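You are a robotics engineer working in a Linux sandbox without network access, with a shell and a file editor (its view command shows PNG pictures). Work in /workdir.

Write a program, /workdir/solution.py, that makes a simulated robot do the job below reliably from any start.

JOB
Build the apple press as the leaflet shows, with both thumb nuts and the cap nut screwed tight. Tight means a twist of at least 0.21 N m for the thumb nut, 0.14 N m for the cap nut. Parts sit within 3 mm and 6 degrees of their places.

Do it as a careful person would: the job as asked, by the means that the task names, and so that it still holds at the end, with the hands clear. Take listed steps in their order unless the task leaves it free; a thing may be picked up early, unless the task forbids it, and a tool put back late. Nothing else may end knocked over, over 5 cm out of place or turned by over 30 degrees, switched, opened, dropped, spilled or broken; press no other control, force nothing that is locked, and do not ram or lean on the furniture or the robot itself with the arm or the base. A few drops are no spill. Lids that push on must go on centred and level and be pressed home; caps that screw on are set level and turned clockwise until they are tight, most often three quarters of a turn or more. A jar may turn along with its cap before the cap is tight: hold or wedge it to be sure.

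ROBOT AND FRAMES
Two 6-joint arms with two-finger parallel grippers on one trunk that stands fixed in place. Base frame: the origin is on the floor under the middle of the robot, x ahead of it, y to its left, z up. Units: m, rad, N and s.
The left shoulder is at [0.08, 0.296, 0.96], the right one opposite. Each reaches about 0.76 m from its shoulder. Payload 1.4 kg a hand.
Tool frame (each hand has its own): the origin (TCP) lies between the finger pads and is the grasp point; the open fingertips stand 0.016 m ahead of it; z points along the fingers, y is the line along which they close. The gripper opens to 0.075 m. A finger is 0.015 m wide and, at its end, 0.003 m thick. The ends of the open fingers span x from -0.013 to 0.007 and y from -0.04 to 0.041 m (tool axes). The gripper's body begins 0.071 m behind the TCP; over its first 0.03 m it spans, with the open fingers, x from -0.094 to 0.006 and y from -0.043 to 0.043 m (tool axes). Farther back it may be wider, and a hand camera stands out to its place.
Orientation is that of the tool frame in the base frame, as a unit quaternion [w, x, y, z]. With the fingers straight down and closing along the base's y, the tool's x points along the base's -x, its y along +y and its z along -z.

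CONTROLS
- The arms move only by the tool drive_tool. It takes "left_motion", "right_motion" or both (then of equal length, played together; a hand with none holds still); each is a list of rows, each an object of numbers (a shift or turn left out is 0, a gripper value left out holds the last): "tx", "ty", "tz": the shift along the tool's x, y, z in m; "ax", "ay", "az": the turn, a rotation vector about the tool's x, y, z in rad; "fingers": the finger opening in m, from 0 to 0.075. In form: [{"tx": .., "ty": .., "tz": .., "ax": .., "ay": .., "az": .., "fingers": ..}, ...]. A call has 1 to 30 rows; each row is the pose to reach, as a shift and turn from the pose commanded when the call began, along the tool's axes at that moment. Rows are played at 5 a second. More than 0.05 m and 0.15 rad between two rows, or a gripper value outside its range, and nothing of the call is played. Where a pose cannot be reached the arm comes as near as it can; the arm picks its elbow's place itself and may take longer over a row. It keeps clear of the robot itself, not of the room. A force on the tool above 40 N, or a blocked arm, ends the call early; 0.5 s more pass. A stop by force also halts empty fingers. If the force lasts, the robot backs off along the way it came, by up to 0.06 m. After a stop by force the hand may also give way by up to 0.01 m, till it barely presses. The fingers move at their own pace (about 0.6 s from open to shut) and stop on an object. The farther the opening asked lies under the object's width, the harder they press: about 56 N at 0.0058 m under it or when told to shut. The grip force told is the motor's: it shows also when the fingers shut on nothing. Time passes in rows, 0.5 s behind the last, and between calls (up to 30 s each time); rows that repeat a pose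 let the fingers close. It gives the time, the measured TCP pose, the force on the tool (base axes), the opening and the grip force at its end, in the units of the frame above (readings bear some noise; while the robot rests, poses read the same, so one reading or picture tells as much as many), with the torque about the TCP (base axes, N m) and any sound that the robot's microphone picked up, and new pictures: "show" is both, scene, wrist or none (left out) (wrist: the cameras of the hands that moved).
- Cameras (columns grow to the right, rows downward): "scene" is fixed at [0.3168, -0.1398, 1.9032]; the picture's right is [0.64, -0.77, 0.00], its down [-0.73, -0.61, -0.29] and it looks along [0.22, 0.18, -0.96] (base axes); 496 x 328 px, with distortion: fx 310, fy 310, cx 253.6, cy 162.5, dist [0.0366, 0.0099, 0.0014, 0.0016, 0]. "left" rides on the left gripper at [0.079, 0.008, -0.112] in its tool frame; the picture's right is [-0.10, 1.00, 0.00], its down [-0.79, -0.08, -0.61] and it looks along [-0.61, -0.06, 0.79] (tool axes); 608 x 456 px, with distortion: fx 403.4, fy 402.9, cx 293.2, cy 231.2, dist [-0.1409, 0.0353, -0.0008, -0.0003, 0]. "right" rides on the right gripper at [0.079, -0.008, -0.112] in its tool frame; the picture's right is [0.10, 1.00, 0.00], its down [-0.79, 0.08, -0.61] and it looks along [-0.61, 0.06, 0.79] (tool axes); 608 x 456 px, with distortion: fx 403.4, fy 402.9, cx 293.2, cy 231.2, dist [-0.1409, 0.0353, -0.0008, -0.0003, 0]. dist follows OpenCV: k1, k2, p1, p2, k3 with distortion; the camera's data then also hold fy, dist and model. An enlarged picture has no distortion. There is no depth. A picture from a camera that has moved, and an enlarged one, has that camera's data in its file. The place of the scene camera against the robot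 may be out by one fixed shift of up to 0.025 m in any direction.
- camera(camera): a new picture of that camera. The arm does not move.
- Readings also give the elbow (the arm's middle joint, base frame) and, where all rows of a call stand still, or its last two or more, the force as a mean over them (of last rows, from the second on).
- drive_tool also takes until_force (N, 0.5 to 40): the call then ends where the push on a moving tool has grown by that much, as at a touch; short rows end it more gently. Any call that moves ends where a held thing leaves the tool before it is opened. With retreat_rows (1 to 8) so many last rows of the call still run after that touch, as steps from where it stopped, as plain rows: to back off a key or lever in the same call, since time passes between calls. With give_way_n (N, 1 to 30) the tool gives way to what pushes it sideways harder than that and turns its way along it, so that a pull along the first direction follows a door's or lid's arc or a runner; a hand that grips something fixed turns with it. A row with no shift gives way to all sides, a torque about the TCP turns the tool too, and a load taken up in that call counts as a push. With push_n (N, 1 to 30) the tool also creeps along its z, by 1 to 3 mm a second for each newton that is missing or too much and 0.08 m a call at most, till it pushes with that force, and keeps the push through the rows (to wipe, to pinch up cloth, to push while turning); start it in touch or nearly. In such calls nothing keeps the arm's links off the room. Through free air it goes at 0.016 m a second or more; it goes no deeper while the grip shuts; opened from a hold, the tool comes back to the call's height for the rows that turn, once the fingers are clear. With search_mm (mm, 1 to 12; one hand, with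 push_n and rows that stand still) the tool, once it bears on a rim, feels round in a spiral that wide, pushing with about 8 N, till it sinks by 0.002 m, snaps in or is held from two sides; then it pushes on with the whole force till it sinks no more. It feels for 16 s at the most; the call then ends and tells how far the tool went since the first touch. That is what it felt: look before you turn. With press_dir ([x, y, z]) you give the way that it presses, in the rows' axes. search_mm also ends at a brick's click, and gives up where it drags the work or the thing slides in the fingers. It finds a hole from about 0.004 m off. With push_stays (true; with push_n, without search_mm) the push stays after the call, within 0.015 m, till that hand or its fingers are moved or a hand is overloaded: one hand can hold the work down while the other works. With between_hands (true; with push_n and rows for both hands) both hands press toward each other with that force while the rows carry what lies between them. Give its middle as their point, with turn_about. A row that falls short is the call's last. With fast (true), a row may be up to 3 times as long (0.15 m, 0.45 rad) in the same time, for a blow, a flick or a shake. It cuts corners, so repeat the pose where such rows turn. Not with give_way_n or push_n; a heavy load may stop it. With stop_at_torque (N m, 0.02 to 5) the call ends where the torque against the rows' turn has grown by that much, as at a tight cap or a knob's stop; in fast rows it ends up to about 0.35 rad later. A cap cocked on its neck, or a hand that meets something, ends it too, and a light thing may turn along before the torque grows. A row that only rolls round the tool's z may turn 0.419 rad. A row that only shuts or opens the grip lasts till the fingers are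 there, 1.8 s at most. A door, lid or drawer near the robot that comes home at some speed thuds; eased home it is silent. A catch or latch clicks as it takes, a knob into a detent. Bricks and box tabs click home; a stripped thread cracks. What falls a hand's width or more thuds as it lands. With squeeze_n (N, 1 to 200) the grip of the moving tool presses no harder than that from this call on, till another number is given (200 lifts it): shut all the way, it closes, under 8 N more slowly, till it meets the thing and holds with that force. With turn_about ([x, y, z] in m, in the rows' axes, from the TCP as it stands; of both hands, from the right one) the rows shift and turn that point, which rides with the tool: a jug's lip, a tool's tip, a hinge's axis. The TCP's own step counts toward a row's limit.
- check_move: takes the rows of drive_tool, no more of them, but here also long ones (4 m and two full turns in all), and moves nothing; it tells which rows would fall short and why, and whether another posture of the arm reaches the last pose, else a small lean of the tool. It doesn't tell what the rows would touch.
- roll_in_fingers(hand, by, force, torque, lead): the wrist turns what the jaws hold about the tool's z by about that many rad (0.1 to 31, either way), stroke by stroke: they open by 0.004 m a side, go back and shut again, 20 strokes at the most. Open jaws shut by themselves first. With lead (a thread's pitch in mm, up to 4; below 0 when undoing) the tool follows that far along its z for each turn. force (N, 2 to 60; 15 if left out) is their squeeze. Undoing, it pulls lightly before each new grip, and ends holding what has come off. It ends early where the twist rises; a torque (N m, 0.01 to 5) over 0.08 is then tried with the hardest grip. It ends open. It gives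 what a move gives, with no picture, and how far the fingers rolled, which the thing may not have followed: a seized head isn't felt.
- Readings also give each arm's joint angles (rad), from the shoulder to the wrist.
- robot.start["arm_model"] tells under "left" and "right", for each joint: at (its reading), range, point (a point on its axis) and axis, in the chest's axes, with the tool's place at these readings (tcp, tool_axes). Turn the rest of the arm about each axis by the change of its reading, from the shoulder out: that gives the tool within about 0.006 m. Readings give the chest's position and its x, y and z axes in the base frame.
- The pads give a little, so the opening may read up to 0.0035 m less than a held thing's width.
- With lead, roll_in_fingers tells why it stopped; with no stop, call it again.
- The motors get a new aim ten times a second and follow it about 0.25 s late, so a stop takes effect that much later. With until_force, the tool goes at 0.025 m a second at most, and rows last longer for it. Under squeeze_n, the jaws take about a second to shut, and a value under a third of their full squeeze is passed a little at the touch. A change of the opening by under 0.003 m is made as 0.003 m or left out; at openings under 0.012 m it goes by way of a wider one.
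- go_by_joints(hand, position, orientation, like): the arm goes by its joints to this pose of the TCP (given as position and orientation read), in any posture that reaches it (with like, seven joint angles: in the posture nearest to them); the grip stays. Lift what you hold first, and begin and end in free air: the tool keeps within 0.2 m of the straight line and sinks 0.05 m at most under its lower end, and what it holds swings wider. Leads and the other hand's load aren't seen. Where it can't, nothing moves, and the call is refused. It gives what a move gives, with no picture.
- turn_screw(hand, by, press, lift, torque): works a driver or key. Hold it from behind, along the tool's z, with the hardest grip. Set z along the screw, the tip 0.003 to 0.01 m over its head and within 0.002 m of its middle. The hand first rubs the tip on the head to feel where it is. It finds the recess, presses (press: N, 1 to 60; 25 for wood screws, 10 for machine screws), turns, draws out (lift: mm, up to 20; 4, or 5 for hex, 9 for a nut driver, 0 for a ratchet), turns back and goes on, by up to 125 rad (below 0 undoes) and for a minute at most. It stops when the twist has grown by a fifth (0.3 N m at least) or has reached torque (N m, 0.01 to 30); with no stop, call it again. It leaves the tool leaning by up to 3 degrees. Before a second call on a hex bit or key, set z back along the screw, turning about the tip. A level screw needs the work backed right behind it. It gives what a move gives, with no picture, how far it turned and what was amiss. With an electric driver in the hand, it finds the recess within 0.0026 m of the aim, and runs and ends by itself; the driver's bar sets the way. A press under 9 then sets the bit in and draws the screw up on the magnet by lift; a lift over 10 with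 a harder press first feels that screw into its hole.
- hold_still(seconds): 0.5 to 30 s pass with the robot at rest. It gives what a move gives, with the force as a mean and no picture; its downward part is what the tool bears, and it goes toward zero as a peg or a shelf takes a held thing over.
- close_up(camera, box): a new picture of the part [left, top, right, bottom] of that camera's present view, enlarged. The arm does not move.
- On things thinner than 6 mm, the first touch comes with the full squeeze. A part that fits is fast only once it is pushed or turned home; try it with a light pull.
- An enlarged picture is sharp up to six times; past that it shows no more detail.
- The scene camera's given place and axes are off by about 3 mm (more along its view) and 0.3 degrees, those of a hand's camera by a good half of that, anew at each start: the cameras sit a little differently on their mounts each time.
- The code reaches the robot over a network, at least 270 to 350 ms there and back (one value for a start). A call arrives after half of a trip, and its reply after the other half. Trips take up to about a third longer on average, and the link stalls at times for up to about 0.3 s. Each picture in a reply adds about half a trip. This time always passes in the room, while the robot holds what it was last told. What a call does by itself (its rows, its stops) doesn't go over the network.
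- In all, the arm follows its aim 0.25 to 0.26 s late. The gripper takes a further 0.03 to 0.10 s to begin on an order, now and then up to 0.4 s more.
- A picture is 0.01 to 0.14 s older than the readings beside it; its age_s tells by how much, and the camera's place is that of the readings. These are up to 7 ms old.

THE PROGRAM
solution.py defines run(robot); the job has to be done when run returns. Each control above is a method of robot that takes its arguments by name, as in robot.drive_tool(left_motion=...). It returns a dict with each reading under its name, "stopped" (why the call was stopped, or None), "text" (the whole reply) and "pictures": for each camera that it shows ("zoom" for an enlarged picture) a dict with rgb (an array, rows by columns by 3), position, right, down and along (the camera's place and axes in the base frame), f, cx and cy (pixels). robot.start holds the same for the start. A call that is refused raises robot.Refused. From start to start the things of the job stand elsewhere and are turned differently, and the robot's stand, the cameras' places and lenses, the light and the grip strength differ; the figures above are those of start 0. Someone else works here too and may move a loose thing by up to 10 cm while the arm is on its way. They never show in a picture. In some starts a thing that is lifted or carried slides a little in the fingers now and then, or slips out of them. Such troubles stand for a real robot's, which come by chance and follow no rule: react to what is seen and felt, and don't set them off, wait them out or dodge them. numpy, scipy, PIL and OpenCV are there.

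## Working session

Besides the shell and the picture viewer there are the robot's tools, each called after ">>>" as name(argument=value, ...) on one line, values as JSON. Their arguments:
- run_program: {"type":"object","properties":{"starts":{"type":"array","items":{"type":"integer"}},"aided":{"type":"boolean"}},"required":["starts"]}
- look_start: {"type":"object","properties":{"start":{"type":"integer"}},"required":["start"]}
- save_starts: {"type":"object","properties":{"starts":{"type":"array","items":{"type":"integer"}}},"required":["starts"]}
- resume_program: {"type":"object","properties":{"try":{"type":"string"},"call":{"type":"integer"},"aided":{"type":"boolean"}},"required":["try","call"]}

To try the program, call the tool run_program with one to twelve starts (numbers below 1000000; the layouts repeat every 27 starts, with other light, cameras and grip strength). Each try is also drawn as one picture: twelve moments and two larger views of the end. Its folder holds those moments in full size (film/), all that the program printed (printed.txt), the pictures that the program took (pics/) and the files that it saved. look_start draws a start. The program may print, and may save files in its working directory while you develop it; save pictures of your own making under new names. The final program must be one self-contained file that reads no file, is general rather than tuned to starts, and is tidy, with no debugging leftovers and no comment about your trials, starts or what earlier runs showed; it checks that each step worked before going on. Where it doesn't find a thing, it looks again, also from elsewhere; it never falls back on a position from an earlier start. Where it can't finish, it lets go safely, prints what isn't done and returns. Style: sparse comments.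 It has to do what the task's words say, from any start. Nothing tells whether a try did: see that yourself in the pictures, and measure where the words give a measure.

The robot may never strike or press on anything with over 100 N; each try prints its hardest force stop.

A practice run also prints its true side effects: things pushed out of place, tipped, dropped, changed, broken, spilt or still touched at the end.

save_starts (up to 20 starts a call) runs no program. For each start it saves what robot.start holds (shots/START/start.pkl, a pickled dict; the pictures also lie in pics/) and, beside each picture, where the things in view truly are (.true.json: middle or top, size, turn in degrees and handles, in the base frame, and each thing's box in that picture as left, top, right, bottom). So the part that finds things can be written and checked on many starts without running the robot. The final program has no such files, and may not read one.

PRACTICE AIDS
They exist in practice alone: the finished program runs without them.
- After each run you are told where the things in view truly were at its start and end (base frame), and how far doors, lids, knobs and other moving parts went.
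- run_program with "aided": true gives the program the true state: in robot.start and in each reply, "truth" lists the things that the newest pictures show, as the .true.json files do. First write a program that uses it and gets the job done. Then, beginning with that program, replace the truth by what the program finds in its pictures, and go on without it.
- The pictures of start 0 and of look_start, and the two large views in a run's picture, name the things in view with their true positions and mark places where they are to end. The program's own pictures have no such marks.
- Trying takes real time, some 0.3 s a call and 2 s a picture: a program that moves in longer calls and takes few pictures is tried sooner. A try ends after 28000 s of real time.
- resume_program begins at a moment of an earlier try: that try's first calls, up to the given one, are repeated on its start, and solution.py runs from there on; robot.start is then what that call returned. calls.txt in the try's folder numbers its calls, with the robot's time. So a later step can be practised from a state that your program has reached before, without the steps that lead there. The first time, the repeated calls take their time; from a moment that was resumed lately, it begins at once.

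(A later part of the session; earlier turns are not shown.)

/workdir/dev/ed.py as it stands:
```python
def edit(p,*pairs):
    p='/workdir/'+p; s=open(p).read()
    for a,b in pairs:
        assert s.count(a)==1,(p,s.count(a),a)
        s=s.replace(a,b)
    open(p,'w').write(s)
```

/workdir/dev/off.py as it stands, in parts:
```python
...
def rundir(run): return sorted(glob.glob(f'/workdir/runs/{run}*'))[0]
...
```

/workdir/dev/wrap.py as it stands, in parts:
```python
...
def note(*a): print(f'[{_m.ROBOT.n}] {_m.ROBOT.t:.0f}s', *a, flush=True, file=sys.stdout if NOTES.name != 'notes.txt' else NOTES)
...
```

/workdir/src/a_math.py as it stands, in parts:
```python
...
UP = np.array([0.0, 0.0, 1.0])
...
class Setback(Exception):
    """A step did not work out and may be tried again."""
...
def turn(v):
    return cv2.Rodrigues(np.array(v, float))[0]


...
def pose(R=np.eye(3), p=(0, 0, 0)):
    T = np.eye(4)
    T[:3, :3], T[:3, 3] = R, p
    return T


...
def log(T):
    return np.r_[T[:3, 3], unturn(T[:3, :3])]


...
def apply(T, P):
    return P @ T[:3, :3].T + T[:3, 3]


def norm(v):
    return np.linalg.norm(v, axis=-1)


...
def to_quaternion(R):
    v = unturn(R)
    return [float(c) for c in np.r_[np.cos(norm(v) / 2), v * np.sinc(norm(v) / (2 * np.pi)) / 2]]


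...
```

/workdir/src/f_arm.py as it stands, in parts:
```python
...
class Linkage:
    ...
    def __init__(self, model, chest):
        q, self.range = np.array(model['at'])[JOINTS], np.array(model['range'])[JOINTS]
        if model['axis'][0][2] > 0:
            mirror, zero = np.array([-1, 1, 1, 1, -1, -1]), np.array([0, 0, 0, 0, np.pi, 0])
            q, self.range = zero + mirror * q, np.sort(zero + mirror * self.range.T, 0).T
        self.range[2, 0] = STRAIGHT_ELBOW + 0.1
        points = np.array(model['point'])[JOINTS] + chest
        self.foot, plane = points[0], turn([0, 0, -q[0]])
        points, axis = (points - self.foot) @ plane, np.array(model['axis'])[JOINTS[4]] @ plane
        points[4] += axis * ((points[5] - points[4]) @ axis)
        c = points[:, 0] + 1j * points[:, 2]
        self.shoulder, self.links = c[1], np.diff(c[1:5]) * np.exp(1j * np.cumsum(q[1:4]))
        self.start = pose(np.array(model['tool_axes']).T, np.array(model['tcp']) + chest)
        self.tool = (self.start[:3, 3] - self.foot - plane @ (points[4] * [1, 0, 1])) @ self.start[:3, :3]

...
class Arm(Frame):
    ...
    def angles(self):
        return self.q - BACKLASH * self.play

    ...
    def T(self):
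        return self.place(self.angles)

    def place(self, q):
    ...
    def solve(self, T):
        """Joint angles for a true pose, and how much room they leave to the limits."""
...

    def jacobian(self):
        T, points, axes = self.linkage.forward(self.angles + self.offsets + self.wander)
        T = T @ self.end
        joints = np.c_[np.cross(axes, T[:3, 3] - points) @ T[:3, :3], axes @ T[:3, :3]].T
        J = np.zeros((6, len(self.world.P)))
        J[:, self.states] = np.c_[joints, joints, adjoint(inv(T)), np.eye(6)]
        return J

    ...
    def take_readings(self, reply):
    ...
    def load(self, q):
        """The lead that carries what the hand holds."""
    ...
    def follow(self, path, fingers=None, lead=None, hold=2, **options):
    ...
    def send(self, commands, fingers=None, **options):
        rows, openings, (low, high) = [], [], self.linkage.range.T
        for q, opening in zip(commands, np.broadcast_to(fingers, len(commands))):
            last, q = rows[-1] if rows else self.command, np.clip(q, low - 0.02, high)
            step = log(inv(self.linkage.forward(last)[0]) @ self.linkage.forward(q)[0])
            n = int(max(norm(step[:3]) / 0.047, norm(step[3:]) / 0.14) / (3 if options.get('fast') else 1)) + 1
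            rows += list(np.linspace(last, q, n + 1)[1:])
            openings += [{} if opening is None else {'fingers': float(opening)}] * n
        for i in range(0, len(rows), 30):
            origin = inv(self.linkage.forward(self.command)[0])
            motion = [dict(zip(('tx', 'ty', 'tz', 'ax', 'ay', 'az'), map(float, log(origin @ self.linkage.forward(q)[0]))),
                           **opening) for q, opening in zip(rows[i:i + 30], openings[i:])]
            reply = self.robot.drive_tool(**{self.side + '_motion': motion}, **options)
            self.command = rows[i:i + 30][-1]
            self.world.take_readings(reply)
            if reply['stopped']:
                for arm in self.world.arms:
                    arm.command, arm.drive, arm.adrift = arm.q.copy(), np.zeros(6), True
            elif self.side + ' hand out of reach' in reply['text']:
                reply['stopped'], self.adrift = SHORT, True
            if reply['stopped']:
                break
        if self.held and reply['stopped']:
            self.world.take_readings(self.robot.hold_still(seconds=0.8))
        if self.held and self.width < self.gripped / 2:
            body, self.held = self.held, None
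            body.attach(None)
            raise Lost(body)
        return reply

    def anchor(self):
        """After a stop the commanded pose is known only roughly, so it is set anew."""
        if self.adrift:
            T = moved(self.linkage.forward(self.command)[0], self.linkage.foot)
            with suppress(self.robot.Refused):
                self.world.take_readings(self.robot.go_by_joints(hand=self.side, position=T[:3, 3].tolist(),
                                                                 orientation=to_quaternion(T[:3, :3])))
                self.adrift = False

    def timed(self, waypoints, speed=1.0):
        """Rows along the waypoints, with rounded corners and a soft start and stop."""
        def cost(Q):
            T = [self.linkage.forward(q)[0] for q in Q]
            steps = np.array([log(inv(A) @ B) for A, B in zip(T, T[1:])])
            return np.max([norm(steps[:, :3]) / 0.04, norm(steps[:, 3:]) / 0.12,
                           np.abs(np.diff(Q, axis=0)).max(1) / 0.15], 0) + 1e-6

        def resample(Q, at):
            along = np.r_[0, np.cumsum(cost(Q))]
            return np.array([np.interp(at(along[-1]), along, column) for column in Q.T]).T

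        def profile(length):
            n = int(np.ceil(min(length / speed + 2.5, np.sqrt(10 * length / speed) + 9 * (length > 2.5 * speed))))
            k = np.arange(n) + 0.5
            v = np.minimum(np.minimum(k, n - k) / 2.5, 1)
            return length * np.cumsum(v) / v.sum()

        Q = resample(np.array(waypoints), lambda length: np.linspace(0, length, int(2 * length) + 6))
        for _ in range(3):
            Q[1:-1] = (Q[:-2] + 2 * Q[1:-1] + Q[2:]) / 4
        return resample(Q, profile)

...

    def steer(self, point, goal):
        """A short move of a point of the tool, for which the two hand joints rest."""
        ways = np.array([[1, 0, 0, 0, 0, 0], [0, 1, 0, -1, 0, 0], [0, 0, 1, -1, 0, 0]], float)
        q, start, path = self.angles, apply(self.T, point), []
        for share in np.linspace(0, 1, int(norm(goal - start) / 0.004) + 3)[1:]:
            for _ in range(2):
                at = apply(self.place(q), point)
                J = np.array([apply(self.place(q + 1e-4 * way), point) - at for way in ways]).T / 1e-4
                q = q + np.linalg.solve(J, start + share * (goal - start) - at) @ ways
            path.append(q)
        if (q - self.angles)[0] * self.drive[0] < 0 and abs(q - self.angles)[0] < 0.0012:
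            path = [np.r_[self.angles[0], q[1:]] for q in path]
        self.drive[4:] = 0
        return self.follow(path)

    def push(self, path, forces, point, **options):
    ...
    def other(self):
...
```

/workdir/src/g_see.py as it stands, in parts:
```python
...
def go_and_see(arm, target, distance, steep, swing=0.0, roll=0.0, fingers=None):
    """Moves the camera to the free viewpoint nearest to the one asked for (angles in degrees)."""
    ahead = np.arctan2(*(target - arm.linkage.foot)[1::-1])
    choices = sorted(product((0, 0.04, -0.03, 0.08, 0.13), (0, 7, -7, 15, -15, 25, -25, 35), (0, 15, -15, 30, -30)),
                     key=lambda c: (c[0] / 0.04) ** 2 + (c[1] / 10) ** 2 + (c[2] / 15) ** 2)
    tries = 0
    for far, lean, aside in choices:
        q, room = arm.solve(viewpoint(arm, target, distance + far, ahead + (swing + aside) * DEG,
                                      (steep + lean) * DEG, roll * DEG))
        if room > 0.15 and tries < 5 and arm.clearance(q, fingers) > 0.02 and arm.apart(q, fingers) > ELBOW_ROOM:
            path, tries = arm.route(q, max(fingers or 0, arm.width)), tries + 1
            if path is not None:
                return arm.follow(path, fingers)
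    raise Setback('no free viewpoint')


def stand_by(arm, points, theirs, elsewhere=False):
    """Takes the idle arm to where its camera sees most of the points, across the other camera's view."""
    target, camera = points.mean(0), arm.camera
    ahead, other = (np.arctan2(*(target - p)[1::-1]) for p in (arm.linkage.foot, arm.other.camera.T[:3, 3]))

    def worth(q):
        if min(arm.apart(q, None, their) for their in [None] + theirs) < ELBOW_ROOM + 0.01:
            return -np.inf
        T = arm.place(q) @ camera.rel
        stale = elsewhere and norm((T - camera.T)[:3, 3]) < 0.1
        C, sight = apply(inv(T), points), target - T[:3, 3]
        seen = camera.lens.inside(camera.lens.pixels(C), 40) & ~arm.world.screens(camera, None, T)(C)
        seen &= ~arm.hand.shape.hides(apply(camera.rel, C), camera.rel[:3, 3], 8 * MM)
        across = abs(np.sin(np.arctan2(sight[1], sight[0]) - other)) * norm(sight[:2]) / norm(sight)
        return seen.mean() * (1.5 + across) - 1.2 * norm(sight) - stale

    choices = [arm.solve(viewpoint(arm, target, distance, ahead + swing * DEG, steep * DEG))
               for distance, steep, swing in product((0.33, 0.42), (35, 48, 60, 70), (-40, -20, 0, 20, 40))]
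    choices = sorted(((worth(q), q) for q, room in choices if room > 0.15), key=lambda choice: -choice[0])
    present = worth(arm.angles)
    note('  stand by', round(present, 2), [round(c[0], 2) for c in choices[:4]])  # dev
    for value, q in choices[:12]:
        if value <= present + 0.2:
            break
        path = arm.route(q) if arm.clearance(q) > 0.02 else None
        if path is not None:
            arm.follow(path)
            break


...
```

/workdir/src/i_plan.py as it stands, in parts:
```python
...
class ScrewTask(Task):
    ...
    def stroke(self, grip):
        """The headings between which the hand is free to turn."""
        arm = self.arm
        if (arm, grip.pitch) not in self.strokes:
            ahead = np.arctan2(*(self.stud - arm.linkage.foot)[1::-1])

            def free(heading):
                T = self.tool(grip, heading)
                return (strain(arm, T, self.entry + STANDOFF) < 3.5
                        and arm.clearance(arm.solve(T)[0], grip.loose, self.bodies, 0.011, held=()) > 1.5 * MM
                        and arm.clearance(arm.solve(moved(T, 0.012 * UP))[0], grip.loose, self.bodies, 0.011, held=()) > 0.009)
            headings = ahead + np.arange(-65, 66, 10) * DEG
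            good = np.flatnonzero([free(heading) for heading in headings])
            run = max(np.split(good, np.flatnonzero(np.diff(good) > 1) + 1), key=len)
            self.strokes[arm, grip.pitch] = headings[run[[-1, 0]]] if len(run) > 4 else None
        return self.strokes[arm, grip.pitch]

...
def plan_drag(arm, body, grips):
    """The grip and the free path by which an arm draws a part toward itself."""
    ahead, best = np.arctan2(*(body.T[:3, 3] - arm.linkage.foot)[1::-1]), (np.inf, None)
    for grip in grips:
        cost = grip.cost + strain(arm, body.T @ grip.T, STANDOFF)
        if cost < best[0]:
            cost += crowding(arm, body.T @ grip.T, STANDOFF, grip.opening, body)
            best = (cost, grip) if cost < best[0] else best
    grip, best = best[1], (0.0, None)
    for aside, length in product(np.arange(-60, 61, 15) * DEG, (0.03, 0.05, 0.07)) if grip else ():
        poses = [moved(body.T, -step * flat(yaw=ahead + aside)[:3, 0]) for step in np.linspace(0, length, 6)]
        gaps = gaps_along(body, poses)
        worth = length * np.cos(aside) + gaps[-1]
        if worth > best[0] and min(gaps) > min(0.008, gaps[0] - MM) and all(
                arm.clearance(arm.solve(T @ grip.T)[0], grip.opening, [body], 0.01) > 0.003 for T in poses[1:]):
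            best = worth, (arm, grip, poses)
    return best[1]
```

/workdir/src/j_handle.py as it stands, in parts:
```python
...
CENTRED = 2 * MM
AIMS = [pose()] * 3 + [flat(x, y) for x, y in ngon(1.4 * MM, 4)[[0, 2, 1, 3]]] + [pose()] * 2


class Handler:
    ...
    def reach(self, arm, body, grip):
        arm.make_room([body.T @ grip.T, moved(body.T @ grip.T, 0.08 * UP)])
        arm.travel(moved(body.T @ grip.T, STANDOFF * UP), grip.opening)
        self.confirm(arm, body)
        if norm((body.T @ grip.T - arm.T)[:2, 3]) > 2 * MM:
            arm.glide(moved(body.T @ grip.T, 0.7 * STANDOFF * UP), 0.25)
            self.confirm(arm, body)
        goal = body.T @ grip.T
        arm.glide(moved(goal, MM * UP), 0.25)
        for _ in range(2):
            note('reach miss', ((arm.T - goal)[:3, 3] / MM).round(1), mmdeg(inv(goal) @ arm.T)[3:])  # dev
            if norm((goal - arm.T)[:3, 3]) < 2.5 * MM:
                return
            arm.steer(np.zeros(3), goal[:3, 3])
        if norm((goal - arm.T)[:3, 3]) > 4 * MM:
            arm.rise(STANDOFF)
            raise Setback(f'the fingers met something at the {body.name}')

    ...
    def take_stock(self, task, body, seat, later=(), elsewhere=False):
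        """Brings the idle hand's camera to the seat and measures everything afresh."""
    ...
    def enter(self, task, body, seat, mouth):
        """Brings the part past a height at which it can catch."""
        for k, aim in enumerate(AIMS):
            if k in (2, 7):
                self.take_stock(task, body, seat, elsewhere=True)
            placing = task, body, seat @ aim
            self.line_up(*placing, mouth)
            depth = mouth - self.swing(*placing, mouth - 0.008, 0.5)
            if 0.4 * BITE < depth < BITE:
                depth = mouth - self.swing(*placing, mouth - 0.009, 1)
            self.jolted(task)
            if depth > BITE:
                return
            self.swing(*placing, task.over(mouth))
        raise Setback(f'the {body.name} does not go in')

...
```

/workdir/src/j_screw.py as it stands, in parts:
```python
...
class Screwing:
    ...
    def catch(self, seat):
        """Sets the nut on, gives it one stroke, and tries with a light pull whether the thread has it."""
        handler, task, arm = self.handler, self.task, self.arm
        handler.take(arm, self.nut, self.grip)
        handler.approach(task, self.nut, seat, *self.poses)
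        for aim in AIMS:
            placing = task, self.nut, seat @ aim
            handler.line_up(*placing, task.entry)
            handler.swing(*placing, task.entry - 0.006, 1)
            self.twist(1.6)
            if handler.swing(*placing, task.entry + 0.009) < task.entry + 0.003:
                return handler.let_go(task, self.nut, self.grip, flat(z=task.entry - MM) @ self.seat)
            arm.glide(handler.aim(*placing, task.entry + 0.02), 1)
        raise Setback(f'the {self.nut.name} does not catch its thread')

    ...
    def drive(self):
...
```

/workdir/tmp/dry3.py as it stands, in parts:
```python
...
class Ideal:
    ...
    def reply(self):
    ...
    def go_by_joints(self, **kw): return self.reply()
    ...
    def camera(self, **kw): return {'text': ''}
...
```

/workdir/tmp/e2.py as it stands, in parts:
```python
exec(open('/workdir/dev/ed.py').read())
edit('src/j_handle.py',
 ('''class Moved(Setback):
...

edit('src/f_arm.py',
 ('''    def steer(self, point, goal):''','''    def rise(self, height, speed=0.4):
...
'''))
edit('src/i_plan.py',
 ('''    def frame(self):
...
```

```bash
cd /workdir/tmp/w1; cat > ../c9.py <<'E'
import sys
exec(open('/workdir/dev/off.py').read())
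L, M = pickle.load(open(rundir(sys.argv[1]) + '/log.pkl', 'rb'))
for m in M:
    if int(sys.argv[2]) <= m['n'] <= int(sys.argv[3]) and m['side'] == sys.argv[4]:
        print(m['n'], m['held'], m['free'], 'miss', ((m['ang'] - m['path'][-1]) * 1000).round(0), 'dp', (m['dp'] * 1000).round(1), 'drv', m['drive'].round(0), 'fr', m['fr'].round(2), 'bias', m['bias'].round(2), 'q', m['q'].round(2))
E
python ../c9.py 039_start70 270 420 right | sed 's/  */ /g' | cut -c1-220
```

```text
288 None True miss [ 8. -18. 41. -28. 2. -2.] dp [-2.1 -4.3 -0.6] drv [ 1. 1. -1. -1. 1. 1.] fr [1.22 1.06 1.02 1.22 1.11 0.91] bias [ 0.37 -0.21 0. 0.07 0.05 0.06] q [ 0.24 1.3 0.6 0.47 1.06 -0.47]
291 None True miss [11. 5. 22. 10. -8. 6.] dp [-10.5 -5.7 -12.1] drv [-1. 1. -1. 1. -1. 1.] fr [1.22 1.04 1.2 1.15 1.11 0.91] bias [ 0.37 -0.22 -0.17 0. 0.05 0.06] q [ 0.23 1.36 0.54 0.5 1.04 -0.47]
294 None True miss [ 7. 42. -34. -6. -3. 2.] dp [ -0.7 -4.7 -13.1] drv [-1. 1. -1. -1. 1. -1.] fr [1.22 1.04 1.2 1.11 1.11 0.91] bias [ 0.37 -0.22 -0.17 0.04 0.05 0.06] q [ 0.23 1.46 0.46 0.45 1.05 -0.47]
296 None True miss [ 7. -19. 24. 20. 0. -1.] dp [-7. -2.5 1. ] drv [-1. -1. 1. 1. 0. 0.] fr [1.48 0.94 1.2 1.11 1.11 0.91] bias [ 0.11 -0.13 -0.17 0.04 0.05 0.06] q [ 0.23 1.4 0.51 0.49 1.05 -0.47]
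301 None True miss [-10. 17. -5. 19. -4. -11.] dp [-2.2 2.5 -1.9] drv [ 1. -1. 1. 1. 1. 1.] fr [1.48 0.94 1.24 1.11 1.18 1.08] bias [ 0.11 -0.13 -0.13 0.04 0.12 0.22] q [ 0.25 -0.2 1.89 1.25 1.52 0.02]
303 None True miss [ 1. -2. 21. -10. 6. 3.] dp [-2.7 1. -5.4] drv [-1. 1. -1. -1. 1. 1.] fr [1.5 0.95 1.41 1.06 1.09 1.03] bias [ 0.08 -0.12 -0.3 0.09 0.03 0.18] q [0.15 1.23 0.86 0.04 1.58 0.05]
306 None True miss [ 2. 26. -18. 23. -9. -2.] dp [-0.9 -1.7 -0.3] drv [ 1. -1. 1. 1. -1. -1.] fr [1.41 0.95 1.59 1.06 0.91 0.99] bias [-0.01 -0.12 -0.13 0.09 0.22 0.22] q [ 0.26 -0.19 1.88 1.25 1.52 0.02]
308 None True miss [ -2. 25. -33. 22. -1. 5.] dp [ 1. 0.2 -3.2] drv [-1. 1. -1. -1. -0. -1.] fr [1.37 0.82 1.59 1.06 0.91 1.06] bias [ 0.04 -0.25 -0.13 0.09 0.22 0.15] q [0.22 0.81 0.82 1.05 1.52 0.01]
312 None True miss [ 4. -11. 16. -18. 3. 0.] dp [ 0.8 -2.4 3. ] drv [ 1. 1. -1. -1. -1. -1.] fr [1.37 0.86 1.73 0.93 0.94 1.07] bias [ 0.04 -0.2 -0.27 0.22 0.18 0.14] q [ 0.23 1.25 0.69 0.44 1.03 -0.51]
315 None True miss [ -2. 2. 53. -13. -1. 1.] dp [-10. 3.4 -18.7] drv [-1. 1. 1. -1. -1. -1.] fr [1.37 0.85 1.73 0.86 0.94 1.07] bias [ 0.04 -0.21 -0.27 0.29 0.19 0.14] q [ 0.22 1.28 0.74 0.41 1.02 -0.51]
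317 None True miss [-3. -4. 9. 1. -2. -2.] dp [-1.2 1.7 -0.8] drv [ 1. 1. -1. -1. -0. -1.] fr [1.37 0.87 1.79 0.86 0.94 1.07] bias [ 0.04 -0.2 -0.32 0.29 0.19 0.14] q [ 0.22 1.31 0.72 0.37 1.02 -0.52]
320 hoop True miss [ 0. 22. 3. 28. -0. -2.] dp [ -9.6 2.3 -17.5] drv [ 0. -1. -1. 1. -0. -1.] fr [1.37 1. 1.8 0.63 0.94 1.07] bias [ 0.04 -0.33 -0.34 0.06 0.19 0.14] q [ 0.22 1.28 0.69 0.47 1.02 -0.52]
322 hoop True miss [ 2. 15. 1. 46. 29. -16.] dp [ -9.5 -1.7 -13.9] drv [-1. 1. 1. -1. 1. -1.] fr [1.42 1. 1.79 0.63 0.94 1.07] bias [-0.01 -0.33 -0.35 0.06 0.19 0.14] q [-0.63 0.4 1.65 0.41 1.05 -0.56]
327 hoop True miss [-1. 11. -4. 39. 8. -5.] dp [-6.3 -2.4 -8.4] drv [-1. -1. 1. -1. -1. 1.] fr [1.42 1.07 1.81 0.63 1.02 1.07] bias [-0.01 -0.4 -0.33 0.06 0.11 0.14] q [-0.63 0.37 1.73 0.31 1.04 -0.55]
356 hoop True miss [ 0. 5. 0. 47. 15. -4.] dp [-8.6 -3.1 -8.7] drv [ 1. -1. 1. -1. 1. 1.] fr [1.42 1.07 1.81 0.63 1.02 1.14] bias [-0.01 -0.4 -0.33 0.06 0.11 0.21] q [-0.62 0.36 1.74 0.31 1.05 -0.55]
388 hoop True miss [-4. 10. -0. 38. 7. -6.] dp [-7.4 -1.6 -9.1] drv [-1. 1. 1. -1. -1. 1.] fr [1.42 1.07 1.81 0.63 1.07 1.14] bias [-0.01 -0.4 -0.33 0.06 0.05 0.21] q [-0.63 0.38 1.73 0.31 1.04 -0.55]
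417 hoop True miss [-1. 2. 6. 42. 16. -5.] dp [-9.2 -3. -8.7] drv [ 1. -1. 1. -1. 1. 1.] fr [1.42 1.07 1.81 0.63 1.07 1.2 ] bias [-0.01 -0.4 -0.33 0.06 0.05 0.27] q [-0.62 0.37 1.73 0.31 1.05 -0.55]
419 hoop True miss [ 2. 21. -29. 49. 17. 0.] dp [-2.8 0.1 -4.8] drv [ 1. -1. -1. 1. 1. 1.] fr [1.42 1.19 1.81 0.63 1.07 1.2 ] bias [-0.01 -0.52 -0.33 0.06 0.05 0.27] q [-0.61 0.37 1.63 0.45 1.07 -0.55]
```

```bash
cd /workdir/tmp/w1; cat > ../c10.py <<'E'
import sys
exec(open('/workdir/dev/off.py').read())
L, M = pickle.load(open(rundir(sys.argv[1]) + '/log.pkl', 'rb'))
side = sys.argv[4]
for n in range(int(sys.argv[2]), int(sys.argv[3]) + 1):
    name, kw, r, _ = L[n]
    if name in ('camera', 'close_up'): continue
    if 'refused' in r: print(n, name, kw, r); continue
    extra = [l for l in r['text'].split('\n') if not l.startswith(('left_', 'right_', 'time_s', 'chest', 'truth', 'left joints', 'right joints'))]
    print(n, name, {k: (len(v) if 'motion' in k else np.round(v, 3) if not isinstance(v, str) else v) for k, v in kw.items()}, r[side + '_position'], r[side + '_joint angles'], '|'.join(extra)[:420])
E
python ../c10.py 039_start70 286 312 right | cut -c1-700; grep -n "anchor\|go_by" /workdir/runs/039_start70/printed.txt | head
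```

```text
286 drive_tool {'right_motion': 30} [0.5665, -0.4748, 1.0924] [-0.208, 0.689, 0.0, 0.609, 1.108, 2.107, 0.503] 
287 drive_tool {'right_motion': 15} [0.6812, -0.5199, 0.8142] [-0.244, 1.304, 0.0, 0.6, 0.473, 2.08, 0.471] 
288 drive_tool {'right_motion': 2} [0.6814, -0.5201, 0.8143] [-0.244, 1.304, 0.0, 0.599, 0.473, 2.08, 0.471] 
290 drive_tool {'right_motion': 7} [0.6796, -0.5137, 0.7941] [-0.23, 1.367, 0.0, 0.539, 0.506, 2.098, 0.464] 
291 drive_tool {'right_motion': 2} [0.6797, -0.5137, 0.7943] [-0.23, 1.367, 0.0, 0.538, 0.506, 2.1, 0.464] 
293 drive_tool {'right_motion': 7} [0.6916, -0.5128, 0.7709] [-0.227, 1.457, 0.0, 0.463, 0.456, 2.093, 0.473] 
294 drive_tool {'right_motion': 2} [0.6917, -0.5126, 0.7708] [-0.227, 1.457, 0.0, 0.463, 0.454, 2.091, 0.473] 
295 drive_tool {'right_motion': 7} [0.6858, -0.5107, 0.7845] [-0.225, 1.41, 0.0, 0.494, 0.496, 2.093, 0.471] 
296 drive_tool {'right_motion': 2} [0.6858, -0.5106, 0.7847] [-0.225, 1.41, 0.0, 0.492, 0.496, 2.093, 0.471] 
297 drive_tool {'right_motion': 14} [0.6906, -0.5115, 0.7828] [-0.216, 1.443, 0.0, 0.45, 0.482, 2.136, 0.489] stops so far: 1, the hardest at 40 N|stopped in row 5 (right hand): the force on the tool passed its limit at 40 N (the readings are from after the stop); the commanded pose is now the measured one
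298 go_by_joints {'hand': 'left', 'position': array([0.483, 0.033, 0.908]), 'orientation': array([ 0.259, -0.311,  0.91 ,  0.094])} [0.6824, -0.5098, 0.7676] [-0.215, 1.44, 0.0, 0.499, 0.475, 2.136, 0.489] stops so far: 1, the hardest at 40 N
299 go_by_joints {'hand': 'right', 'position': array([ 0.691, -0.511,  0.783]), 'orientation': array([ 0.39 ,  0.405,  0.8  , -0.207])} [0.6774, -0.5082, 0.7578] [-0.215, 1.454, 0.0, 0.499, 0.489, 2.138, 0.489] stops so far: 2, the hardest at 40 N|stopped (right hand): the force on the tool passed its limit at 40 N (the readings are from after the stop); the commanded pose is now the measured one
300 drive_tool {'left_motion': 16} [0.6847, -0.5097, 0.7687] [-0.215, 1.449, 0.0, 0.485, 0.471, 2.138, 0.489] stops so far: 2, the hardest at 40 N
301 drive_tool {'right_motion': 18} [0.2751, -0.3625, 1.0051] [-0.244, -0.201, 0.0, 1.892, 1.246, 1.618, -0.016] stops so far: 2, the hardest at 40 N
302 drive_tool {'right_motion': 18} [0.742, -0.4069, 0.8104] [-0.154, 1.234, 0.0, 0.86, 0.042, 1.566, -0.051] stops so far: 2, the hardest at 40 N
303 drive_tool {'right_motion': 2} [0.7425, -0.4068, 0.8108] [-0.154, 1.234, 0.0, 0.86, 0.04, 1.566, -0.051] stops so far: 2, the hardest at 40 N
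305 drive_tool {'right_motion': 18} [0.2759, -0.3671, 1.0063] [-0.26, -0.19, 0.0, 1.878, 1.251, 1.623, -0.024] stops so far: 2, the hardest at 40 N
306 drive_tool {'right_motion': 2} [0.2758, -0.3671, 1.0062] [-0.26, -0.19, 0.0, 1.878, 1.251, 1.623, -0.024] stops so far: 2, the hardest at 40 N
307 drive_tool {'right_motion': 13} [0.5731, -0.4217, 0.9545] [-0.216, 0.806, 0.0, 0.82, 1.047, 1.623, -0.005] stops so far: 2, the hardest at 40 N
308 drive_tool {'right_motion': 2} [0.5732, -0.4216, 0.9546] [-0.216, 0.806, 0.0, 0.82, 1.047, 1.623, -0.005] stops so far: 2, the hardest at 40 N
311 drive_tool {'right_motion': 12} [0.6765, -0.5143, 0.8185] [-0.232, 1.251, 0.0, 0.689, 0.443, 2.112, 0.511] stops so far: 2, the hardest at 40 N
312 drive_tool {'right_motion': 2} [0.6779, -0.5158, 0.8192] [-0.232, 1.258, 0.0, 0.677, 0.442, 2.117, 0.513] stops so far: 2, the hardest at 40 N
```

```bash
cd /workdir/tmp/w1; cat > ../c11.py <<'E'
import sys, re, glob, pickle, numpy as np
out = []
for d in sorted(glob.glob('/workdir/runs/03[6789]_start*')):
    try: L, M = pickle.load(open(d + '/log.pkl', 'rb'))
    except Exception: continue
    lines = open(d + '/notes.txt').read().split('\n'); plan = ''; miss = []
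    for l in lines:
        if ' plan ' in l or ' screw ' in l or ' carry ' in l or 'STEP' in l: plan = l.split('s ', 1)[1][:40]; miss = []
        if 'reach miss' in l: miss.append(l.split('reach miss')[1].split(']')[0] + ']')
        if (' closed ' in l or 'met something' in l) and miss:
            n = int(l[1:l.index(']')]); r = L[min(n, len(L) - 1)][2]
            if 'left_joint angles' in r:
                side = 'left' if 'left_motion' in L[n][1] else 'right'
                out.append((r[side + '_joint angles'][3], d[-11:], n, side, plan, miss, 'MET' * ('met' in l)))
            miss = []
for o in sorted(out)[:32]: print(*o)
print(len(out))
for o in out:
    if o[-1]: print(*o)
E
python ../c11.py | sed 's/  */ /g' | cut -c1-190
```

```text
0.45 039_start70 297 right plan right hoop cost 3.8 pitch 48 width [' [ -0.6 -4.7 -11.8]', ' [-6.9 -2.5 1.1]'] MET
0.469 039_start74 459 left screw left thumb nut pitch 48 29.3612742 [' [0. 1. 1.2]'] 
0.553 039_start76 479 left screw left thumb nut pitch 48 41.8361377 [' [ 4. -2.6 6.6]', ' [ 1.3 0.4 -0.8]'] 
0.6 037_start26 275 right plan right hoop cost 3.3 pitch 48 width [' [-3.1 2.1 -5.3]', ' [-2.1 1.7 -0.9]'] 
0.6 038_start45 273 right plan right hoop cost 2.1 pitch 40 width [' [ 0.4 -0.4 0.8]'] 
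0.656 038_start45 285 right plan right hoop cost 2.4 pitch 40 width [' [ 0.1 -0.7 1.5]'] 
0.665 039_start68 297 right plan right hoop cost 2.9 pitch 48 width [' [2.1 1.6 3.6]', ' [-0.6 1.1 2.9]'] MET
0.672 037_start22 368 left plan left beam cost 2.5 pitch 55 width 1 [' [0.4 0.9 2.1]'] 
0.696 039_start74 576 left screw left thumb nut pitch 48 29.3282237 [' [1.7 0.4 2. ]', ' [ 1.6 -0.1 2.3]'] 
0.705 037_start35 488 left screw left thumb nut pitch 48 29.3776323 [' [ 0.2 1.9 -0.1]'] 
0.71 039_start70 318 right plan right hoop cost 3.3 pitch 48 width [' [-1.2 1.8 0.1]'] 
0.717 037_start36 62 right plan right ring cost 3.1 pitch 48 width [' [-3. -1. -4.]', ' [-0.8 -0.4 0.7]'] 
0.728 037_start33 338 left plan left beam cost 1.1 pitch 48 width 1 [' [-2.3 -2.1 -0.9]', ' [-0.7 -1.6 0.2]'] 
0.73 037_start32 461 left screw left thumb nut pitch 40 30.7815054 [' [-0.9 0.1 0.4]'] 
0.737 037_start35 315 right plan right hoop cost 1.7 pitch 40 width [' [-3.1 1.2 -5.9]', ' [-1.1 0.2 -0.6]'] 
0.737 038_start52 324 right plan right hoop cost 1.6 pitch 32 width [' [-0.7 -2.7 -0.3]', ' [-0.2 -0.5 -1.6]'] 
0.754 037_start29 300 right plan right hoop cost 2.6 pitch 40 width [' [1.2 0.4 2.6]', ' [1.7 0.4 2.4]'] 
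0.759 037_start29 55 right plan right ring cost 2.6 pitch 40 width [' [-3.1 -1.1 -3.4]', ' [-2.6 -0.8 -2.2]'] 
0.761 039_start54 53 right plan right ring cost 1.9 pitch 32 width [' [-0.8 0.6 -2.7]', ' [ 1.2 -0.2 1.5]'] 
0.77 038_start46 50 right plan right ring cost 2.4 pitch 40 width [' [-0.4 -1. -0.2]'] 
0.775 037_start36 278 right plan right hoop cost 2.0 pitch 40 width [' [-0. -1.4 -0.3]'] 
0.775 037_start38 271 right plan right hoop cost 2.1 pitch 40 width [' [ 1.3 -0.1 1.3]'] 
0.784 038_start45 51 right plan right ring cost 2.4 pitch 40 width [' [-1.4 -2.4 -1.6]', ' [-0.1 -1. 0.8]'] 
0.792 038_start50 450 left plan left beam cost 1.6 pitch 63 width 1 [' [-0. -1.1 2.1]'] 
0.794 037_start23 348 left plan left beam cost 1.6 pitch 63 width 1 [' [-0.5 0.3 -2.1]'] 
0.808 039_start77 328 left plan left beam cost 1.6 pitch 63 width 1 [' [ 0.4 2.2 -0.2]'] 
0.81 038_start49 510 left screw left thumb nut pitch 48 43.5629629 [' [0.8 1.4 2.2]', ' [ 1.5 -0.6 0.1]'] 
0.813 038_start41 258 right plan right hoop cost 2.9 pitch 48 width [' [-2.1 1.1 -3.6]', ' [-1.7 1.4 -3.7]'] 
0.815 038_start39 360 left plan left beam cost 1.1 pitch 55 width 1 [' [-0.5 2.1 -2. ]', ' [-0.7 0.9 -1.6]'] 
0.815 038_start48 460 left screw left thumb nut pitch 48 39.5802140 [' [-0.1 0.1 -0.5]'] 
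0.824 039_start55 52 right plan right ring cost 2.3 pitch 40 width [' [-0.1 0.2 1.4]'] 
0.829 037_start36 317 right plan right hoop cost 2.1 pitch 25 width [' [0.9 0.6 6.6]', ' [0.2 0.7 4. ]'] MET
769
0.829 037_start36 317 right plan right hoop cost 2.1 pitch 25 width [' [0.9 0.6 6.6]', ' [0.2 0.7 4. ]'] MET
1.993 039_start55 337 right plan right plate cost 0.4 pitch 32 width [' [4.6 2.5 4.7]', ' [3.1 1.6 2.7]'] MET
0.894 039_start57 55 right plan right ring cost 2.4 pitch 40 width [' [-1.7 -1.2 -2. ]', ' [ 5.4 -0. 5.6]'] MET
0.665 039_start68 297 right plan right hoop cost 2.9 pitch 48 width [' [2.1 1.6 3.6]', ' [-0.6 1.1 2.9]'] MET
0.45 039_start70 297 right plan right hoop cost 3.8 pitch 48 width [' [ -0.6 -4.7 -11.8]', ' [-6.9 -2.5 1.1]'] MET
2.248 039_start70 685 right plan right plate cost 0.1 pitch 32 width [' [-3.5 2.1 0.5]', ' [4.2 0.9 3.8]'] MET
```

```bash
cd /workdir; mkdir -p bak/c8; cp src/*.py bak/c8/; cat dev/ed.py; cat > tmp/e1.py <<'E'
import sys; sys.path.insert(0, '/workdir/dev')
from ed import edit
edit('src/f_arm.py',
("STRAIGHT_ELBOW + 0.1", "STRAIGHT_ELBOW + 0.2"),
("""            self.world.take_readings(reply)
            if reply['stopped']:
                for arm in self.world.arms:
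                    arm.command, arm.drive, arm.adrift = arm.q.copy(), np.zeros(6), True
            elif self.side + ' hand out of reach' in reply['text']:
""", """            self.heed(reply)
            if not reply['stopped'] and self.side + ' hand out of reach' in reply['text']:
"""),
("""    def anchor(self):
""", """    def heed(self, reply):
        self.world.take_readings(reply)
        for arm in self.world.arms if reply['stopped'] else ():
            arm.command, arm.drive, arm.adrift = arm.q.copy(), np.zeros(6), True

    def anchor(self):
"""),
("""                self.world.take_readings(self.robot.go_by_joints(hand=self.side, position=T[:3, 3].tolist(),
                                                                 orientation=to_quaternion(T[:3, :3])))
                self.adrift = False
""", """                reply = self.robot.go_by_joints(hand=self.side, position=T[:3, 3].tolist(),
                                                orientation=to_quaternion(T[:3, :3]))
                self.adrift = False
                self.heed(reply)
"""),
("""    def steer(self, point, goal):
        \"\"\"A short move of a point of the tool, for which the two hand joints rest.\"\"\"
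        ways = np.array([[1, 0, 0, 0, 0, 0], [0, 1, 0, -1, 0, 0], [0, 0, 1, -1, 0, 0]], float)
        q, start, path = self.angles, apply(self.T, point), []
        for share in np.linspace(0, 1, int(norm(goal - start) / 0.004) + 3)[1:]:
            for _ in range(2):
                at = apply(self.place(q), point)
                J = np.array([apply(self.place(q + 1e-4 * way), point) - at for way in ways]).T / 1e-4
                q = q + np.linalg.solve(J, start + share * (goal - start) - at) @ ways
            path.append(q)
        if (q - self.angles)[0] * self.drive[0] < 0 and abs(q - self.angles)[0] < 0.0012:
            path = [np.r_[self.angles[0], q[1:]] for q in path]
        self.drive[4:] = 0
        return self.follow(path)
""", """    def steer(self, goal):
        \"\"\"A short move of the tool to a point, for which the two hand joints rest.\"\"\"
        swing = self.bearing(goal) - self.bearing(self.T[:3, 3])
        q, room = self.solve(pose(turn(swing * UP) @ self.T[:3, :3], goal))
        if room < -0.02:
            raise Setback('out of reach')
        step = (q - self.angles) * [1, 1, 1, 1, 0, 0]
        if step[0] * self.drive[0] < 0 and abs(step[0]) < 0.0012:
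            step[0] = 0
        self.drive[4:] = 0
        shares = np.linspace(0, 1, int(norm(goal - self.T[:3, 3]) / 0.004) + 3)[1:]
        return self.follow(self.angles + np.outer(shares, step))
"""),
("""    def jacobian(self):
""", """    def bearing(self, point):
        return np.arctan2(*(point - self.linkage.foot)[1::-1])

    def jacobian(self):
"""))
edit('src/j_handle.py',
("""        for _ in range(2):
            note('reach miss'""", """        for _ in range(3):
            note('reach miss'"""),
("arm.steer(np.zeros(3), goal[:3, 3])", "arm.steer(goal[:3, 3])"))
edit('src/g_see.py',
("    ahead = np.arctan2(*(target - arm.linkage.foot)[1::-1])\n", "    ahead = arm.bearing(target)\n"),
("    ahead, other = (np.arctan2(*(target - p)[1::-1]) for p in (arm.linkage.foot, arm.other.camera.T[:3, 3]))\n",
 "    ahead, other = arm.bearing(target), np.arctan2(*(target - arm.other.camera.T[:3, 3])[1::-1])\n"),
("product((0.33, 0.42), (35, 48, 60, 70), (-40, -20, 0, 20, 40))", "product((0.33, 0.42, 0.52), (35, 48, 60, 70), range(-60, 61, 20))"))
edit('src/i_plan.py',
("            ahead = np.arctan2(*(self.stud - arm.linkage.foot)[1::-1])\n\n", ""),
("headings = ahead + np.arange", "headings = arm.bearing(self.stud) + np.arange"),
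("np.arctan2(*(body.T[:3, 3] - arm.linkage.foot)[1::-1]), (np.inf", "arm.bearing(body.T[:3, 3]), (np.inf"))
edit('src/j_screw.py',
("""        for aim in AIMS:
            placing""", """        for k, aim in enumerate(AIMS):
            if k in SECOND_LOOKS:
                handler.take_stock(task, self.nut, seat, self.poses, elsewhere=True)
            placing"""))
edit('src/j_handle.py',
("if k in (2, 7):", "if k in SECOND_LOOKS:"),
("+ [pose()] * 2\n", "+ [pose()] * 2\nSECOND_LOOKS = (2, 7)\n"))
E
python tmp/e1.py; ./go.sh clear; cat tmp/dry3.py; cd tmp/w1; for s in 74 76; do python ../dry3.py 039_start$s nut1 1 2>&1 | tail -12 | cut -c1-160; done
```

```text
def edit(p,*pairs):
    p='/workdir/'+p; s=open(p).read()
    for a,b in pairs:
        assert s.count(a)==1,(p,s.count(a),a)
        s=s.replace(a,b)
    open(p,'w').write(s)
exec(open('/workdir/dev/off.py').read())
# dry run on an ideal robot from a checkpoint
class Ideal:
    class Refused(Exception): pass
    start = {}
    def reply(self):
        r = {'stopped': None, 'text': '', 'time_s': 0}
        for a in self.job.world.arms:
            T = moved(a.linkage.forward(self.q[a.side])[0], a.linkage.foot)
            r.update({a.side + '_position': T[:3, 3], a.side + '_orientation': to_quaternion(T[:3, :3]), a.side + '_grip_width': self.w[a.side], a.side + '_grasp_force': 0, a.side + '_contact_force': [0, 0, 0], a.side + '_mean force': [0, 0, 0], a.side + '_wrist_torque': [0, 0, 0]})
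        return r
    def drive_tool(self, **kw):
        for a in self.job.world.arms:
            rows = kw.get(a.side + '_motion')
            if rows:
                T0 = a.linkage.forward(a.command)[0]
                for row in rows:
                    c = a.linkage.inverse(T0 @ exp(np.array([row[k] for k in ('tx', 'ty', 'tz', 'ax', 'ay', 'az')])))[0]
                    q = self.q[a.side]; d = a.drag(q, 0); c = c - d * a.bias - a.load(q); d = d * a.friction
                    self.q[a.side] = np.clip(q, c - d, c + d)
                    if 'fingers' in row: self.w[a.side] = row['fingers'] or self.job.last_width
        return self.reply()
    def go_by_joints(self, **kw): return self.reply()
    def hold_still(self, **kw): return self.reply()
    def camera(self, **kw): return {'text': ''}
def dry(ck):
    rb = Ideal(); _m.ROBOT = Recorder(rb); job = rb.job = pickle.load(open(glob.glob(ck)[0], 'rb'))
    upgrade(job)
    rb.q = {a.side: a.q.copy() for a in job.world.arms}; rb.w = {a.side: a.width for a in job.world.arms}
    Screwing.tighten = lambda self: None
    osw = Handler.swing
    Handler.swing = lambda self, task, *a: min(osw(self, task, *a), task.entry if isinstance(task, ScrewTask) else 9)
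    class M: good = True; quality = 0.9; count = 100; surprise = 0; share = 1
    class V:
        def __init__(s, c): s.camera = c
    Eyes.shoot = lambda self, c, *a, **k: V(c)
    World.observe = lambda self, *a, **k: M
    oc = Handler.close
    def close(self, arm, grip, *a, **k): job.last_width = grip.width - MM; return oc(self, arm, grip, *a, **k)
    Handler.close = close
    return job
if sys.argv[1:]:
    job = dry(f'/workdir/runs/{sys.argv[1]}*/ck_*_{sys.argv[2]}.pkl')
    for name, step in job.steps()[job.progress:][:int(sys.argv[3])]:
        t = time.process_time(); note('STEP', name); step(); print('cpu', time.process_time() - t)
[43] 0s   drive_tool: None 
[44] 0s   drive_tool: None 
[44] 0s   ready 2.0 [ 0.   0.  -1.4] 0.0575
[45] 0s   drive_tool: None 
[46] 0s   drive_tool: None 
[46] 0s   ready 1.5 [ 0.   0.  -1.4] 0.0575
[47] 0s   drive_tool: None 
[47] 0s   height 1.5
[48] 0s   drive_tool: None 
[49] 0s   drive_tool: None 
[50] 0s   drive_tool: None 
cpu 8.321224925000001
  File "/workdir/solution.py", line 2133, in catch
    handler.take(arm, self.nut, self.grip)
    ~~~~~~~~~~~~^^^^^^^^^^^^^^^^^^^^^^^^^^
  File "/workdir/solution.py", line 1762, in take
    self.reach(arm, body, grip)
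    ~~~~~~~~~~^^^^^^^^^^^^^^^^^
  File "/workdir/solution.py", line 1739, in reach
    arm.travel(moved(body.T @ grip.T, STANDOFF * UP), grip.opening)
    ~~~~~~~~~~^^^^^^^^^^^^^^^^^^^^^^^^^^^^^^^^^^^^^^^^^^^^^^^^^^^^^
  File "/workdir/solution.py", line 1182, in travel
    raise Setback('no free way')
sol.Setback: no free way
```

```bash
cd /workdir/tmp/w1; for s in 74 76; do python ../dry3.py 039_start$s nut1 1 2>&1 | grep -v "drive_tool\|ready" | head -12 | cut -c1-160; done; cat ../r4.py; python ../r4.py 039_start76 nut1 2>&1 | tail -30 | cut -c1-200
```

```text
[0] 0s STEP nut2
[0] 0s screw left thumb nut pitch 48 29.361274298358875 -80.63872570164112
[2] 0s   go_by_joints: None 
[5] 0s reach miss [0. 0. 1.] [-0.0, 0.0, -0.0]
[6] 0s closed 28.5 of 29.5 0
[8] 0s   stand by -0.81 [np.float64(0.96), np.float64(0.51), -inf, -inf]
[9] 0s   error [-0.2, 0.2, 29.0, 0.2, 0.0, -0.2] sd [1.913 2.496 2.732 3.157 1.947 2.294]
[11] 0s   error [0.3, -0.2, 21.2, -1.2, 0.8, 0.0] sd [2.001 2.665 2.91  3.414 2.089 2.36 ]
[11] 0s   trim [0.4, -0.2, -0.0, -0.0, -0.0, 0.0] at 12.2
[12] 0s   swung to 3.0 1 [0.7, -0.1, -0.2, 0.9, -0.6, 0.1]
[13] 0s   twist 110 110 None [0, 0, 0]
[14] 0s   swung to 18.0 0.0 [3.6, 2.4, 18.4, -0.5, -3.3, -109.5]
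[0] 0s STEP nut2
[0] 0s screw left thumb nut pitch 48 41.836137770029154 -88.16386222997085
[2] 0s   go_by_joints: None 
Traceback (most recent call last):
  File "/workdir/tmp/w1/../dry3.py", line 45, in <module>
    t = time.process_time(); note('STEP', name); step(); print('cpu', time.process_time() - t)
                                                 ~~~~^^
  File "/workdir/solution.py", line 2453, in <lambda>
    ('nut1', lambda: self.fit_nut(self.right)), ('nut2', lambda: self.fit_nut(self.left)),
                                                                 ~~~~~~~~~~~~^^^^^^^^^^^
  File "/workdir/solution.py", line 2391, in fit_nut
    self.screw(ScrewTask(arm, [nut], round_grips(13, 29.5, 9), self.stand, [stud], [9], thread=1.5, torque=0.21,
import sys; run_, step_ = sys.argv[1:3]; sys.argv = sys.argv[:1]
exec(open('/workdir/tmp/dry3.py').read())
job = dry(f'/workdir/runs/{run_}*/ck_*_{step_}.pkl')
oroute = Arm.route
def route(self, goal, opening=None, margin=0.018, detours=0):
    t = time.process_time(); p = oroute(self, goal, opening, margin, detours)
    print('route', self.side, self.T[:3, 3], '->', self.place(goal)[:3, 3], margin, p is not None, 'apart', round(self.apart(self.angles, opening), 3), round(self.apart(goal, opening), 3), 'clear', round(self.clearance(self.angles, opening), 4), round(self.clearance(goal, opening), 4), 'other', self.other.T[:3, 3], f'{time.process_time() - t:.1f}s')
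    if p is None and '-v' in os.environ.get('V', ''):
        for q in np.linspace(self.angles, goal, 15): print('    ', self.place(q)[:3, 3], round(self.apart(q, opening), 3), round(self.clearance(q, opening), 3))
    return p
Arm.route = route
for b in job.world.bodies: print(b.name, b.T[:3, 3]) if b.kind is not STAVE else 0
for name, step in job.steps()[job.progress:][:1]:
    try: step()
    except Setback as e: print('SETBACK', e)
rack [0.485 0.3   0.74 ]
beam [0.517 0.011 0.926]
ring [0.517 0.012 0.78 ]
hoop [0.517 0.012 0.874]
thumb nut [ 0.53  -0.087  0.943]
thumb nut [ 0.536 -0.173  0.74 ]
cap nut [ 0.549 -0.328  0.74 ]
wheel [ 0.449 -0.293  0.74 ]
plate [0.518 0.011 0.801]
rest [0.777 0.298 0.74 ]
stand [0.518 0.011 0.74 ]
[0] 0s screw left thumb nut pitch 48 41.836137770029154 -88.16386222997085
route right [ 0.53  -0.094  0.986] -> [ 0.27 -0.36  1.  ] 0.018 True apart 0.431 0.496 clear 0.019 0.03 other [0.265 0.359 0.998] 0.3s
[1] 0s   drive_tool: None 
[2] 0s   go_by_joints: None 
route left [0.265 0.359 0.998] -> [ 0.531 -0.17   0.792] 0.018 False apart 0.496 0.212 clear 0.03 0.0149 other [ 0.271 -0.36   1.001] 1.4s
route left [0.265 0.359 0.998] -> [ 0.531 -0.17   0.792] 0.018 False apart 0.496 0.212 clear 0.03 0.0149 other [ 0.271 -0.36   1.001] 1.4s
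route right [ 0.271 -0.36   1.001] -> [ 0.22 -0.46  1.03] 0.018 True apart 0.496 0.493 clear 0.03 0.03 other [0.265 0.359 0.998] 0.2s
[3] 0s   drive_tool: None 
route left [0.265 0.359 0.998] -> [ 0.531 -0.17   0.792] 0.018 False apart 0.493 0.321 clear 0.03 0.0149 other [ 0.22 -0.46  1.03] 1.5s
route left [0.265 0.359 0.998] -> [ 0.531 -0.17   0.792] 0.014 False apart 0.493 0.321 clear 0.03 0.0149 other [ 0.22 -0.46  1.03] 4.8s
route left [0.265 0.359 0.998] -> [ 0.531 -0.17   0.792] 0.006 False apart 0.493 0.321 clear 0.03 0.0149 other [ 0.22 -0.46  1.03] 11.4s
SETBACK no free way
```

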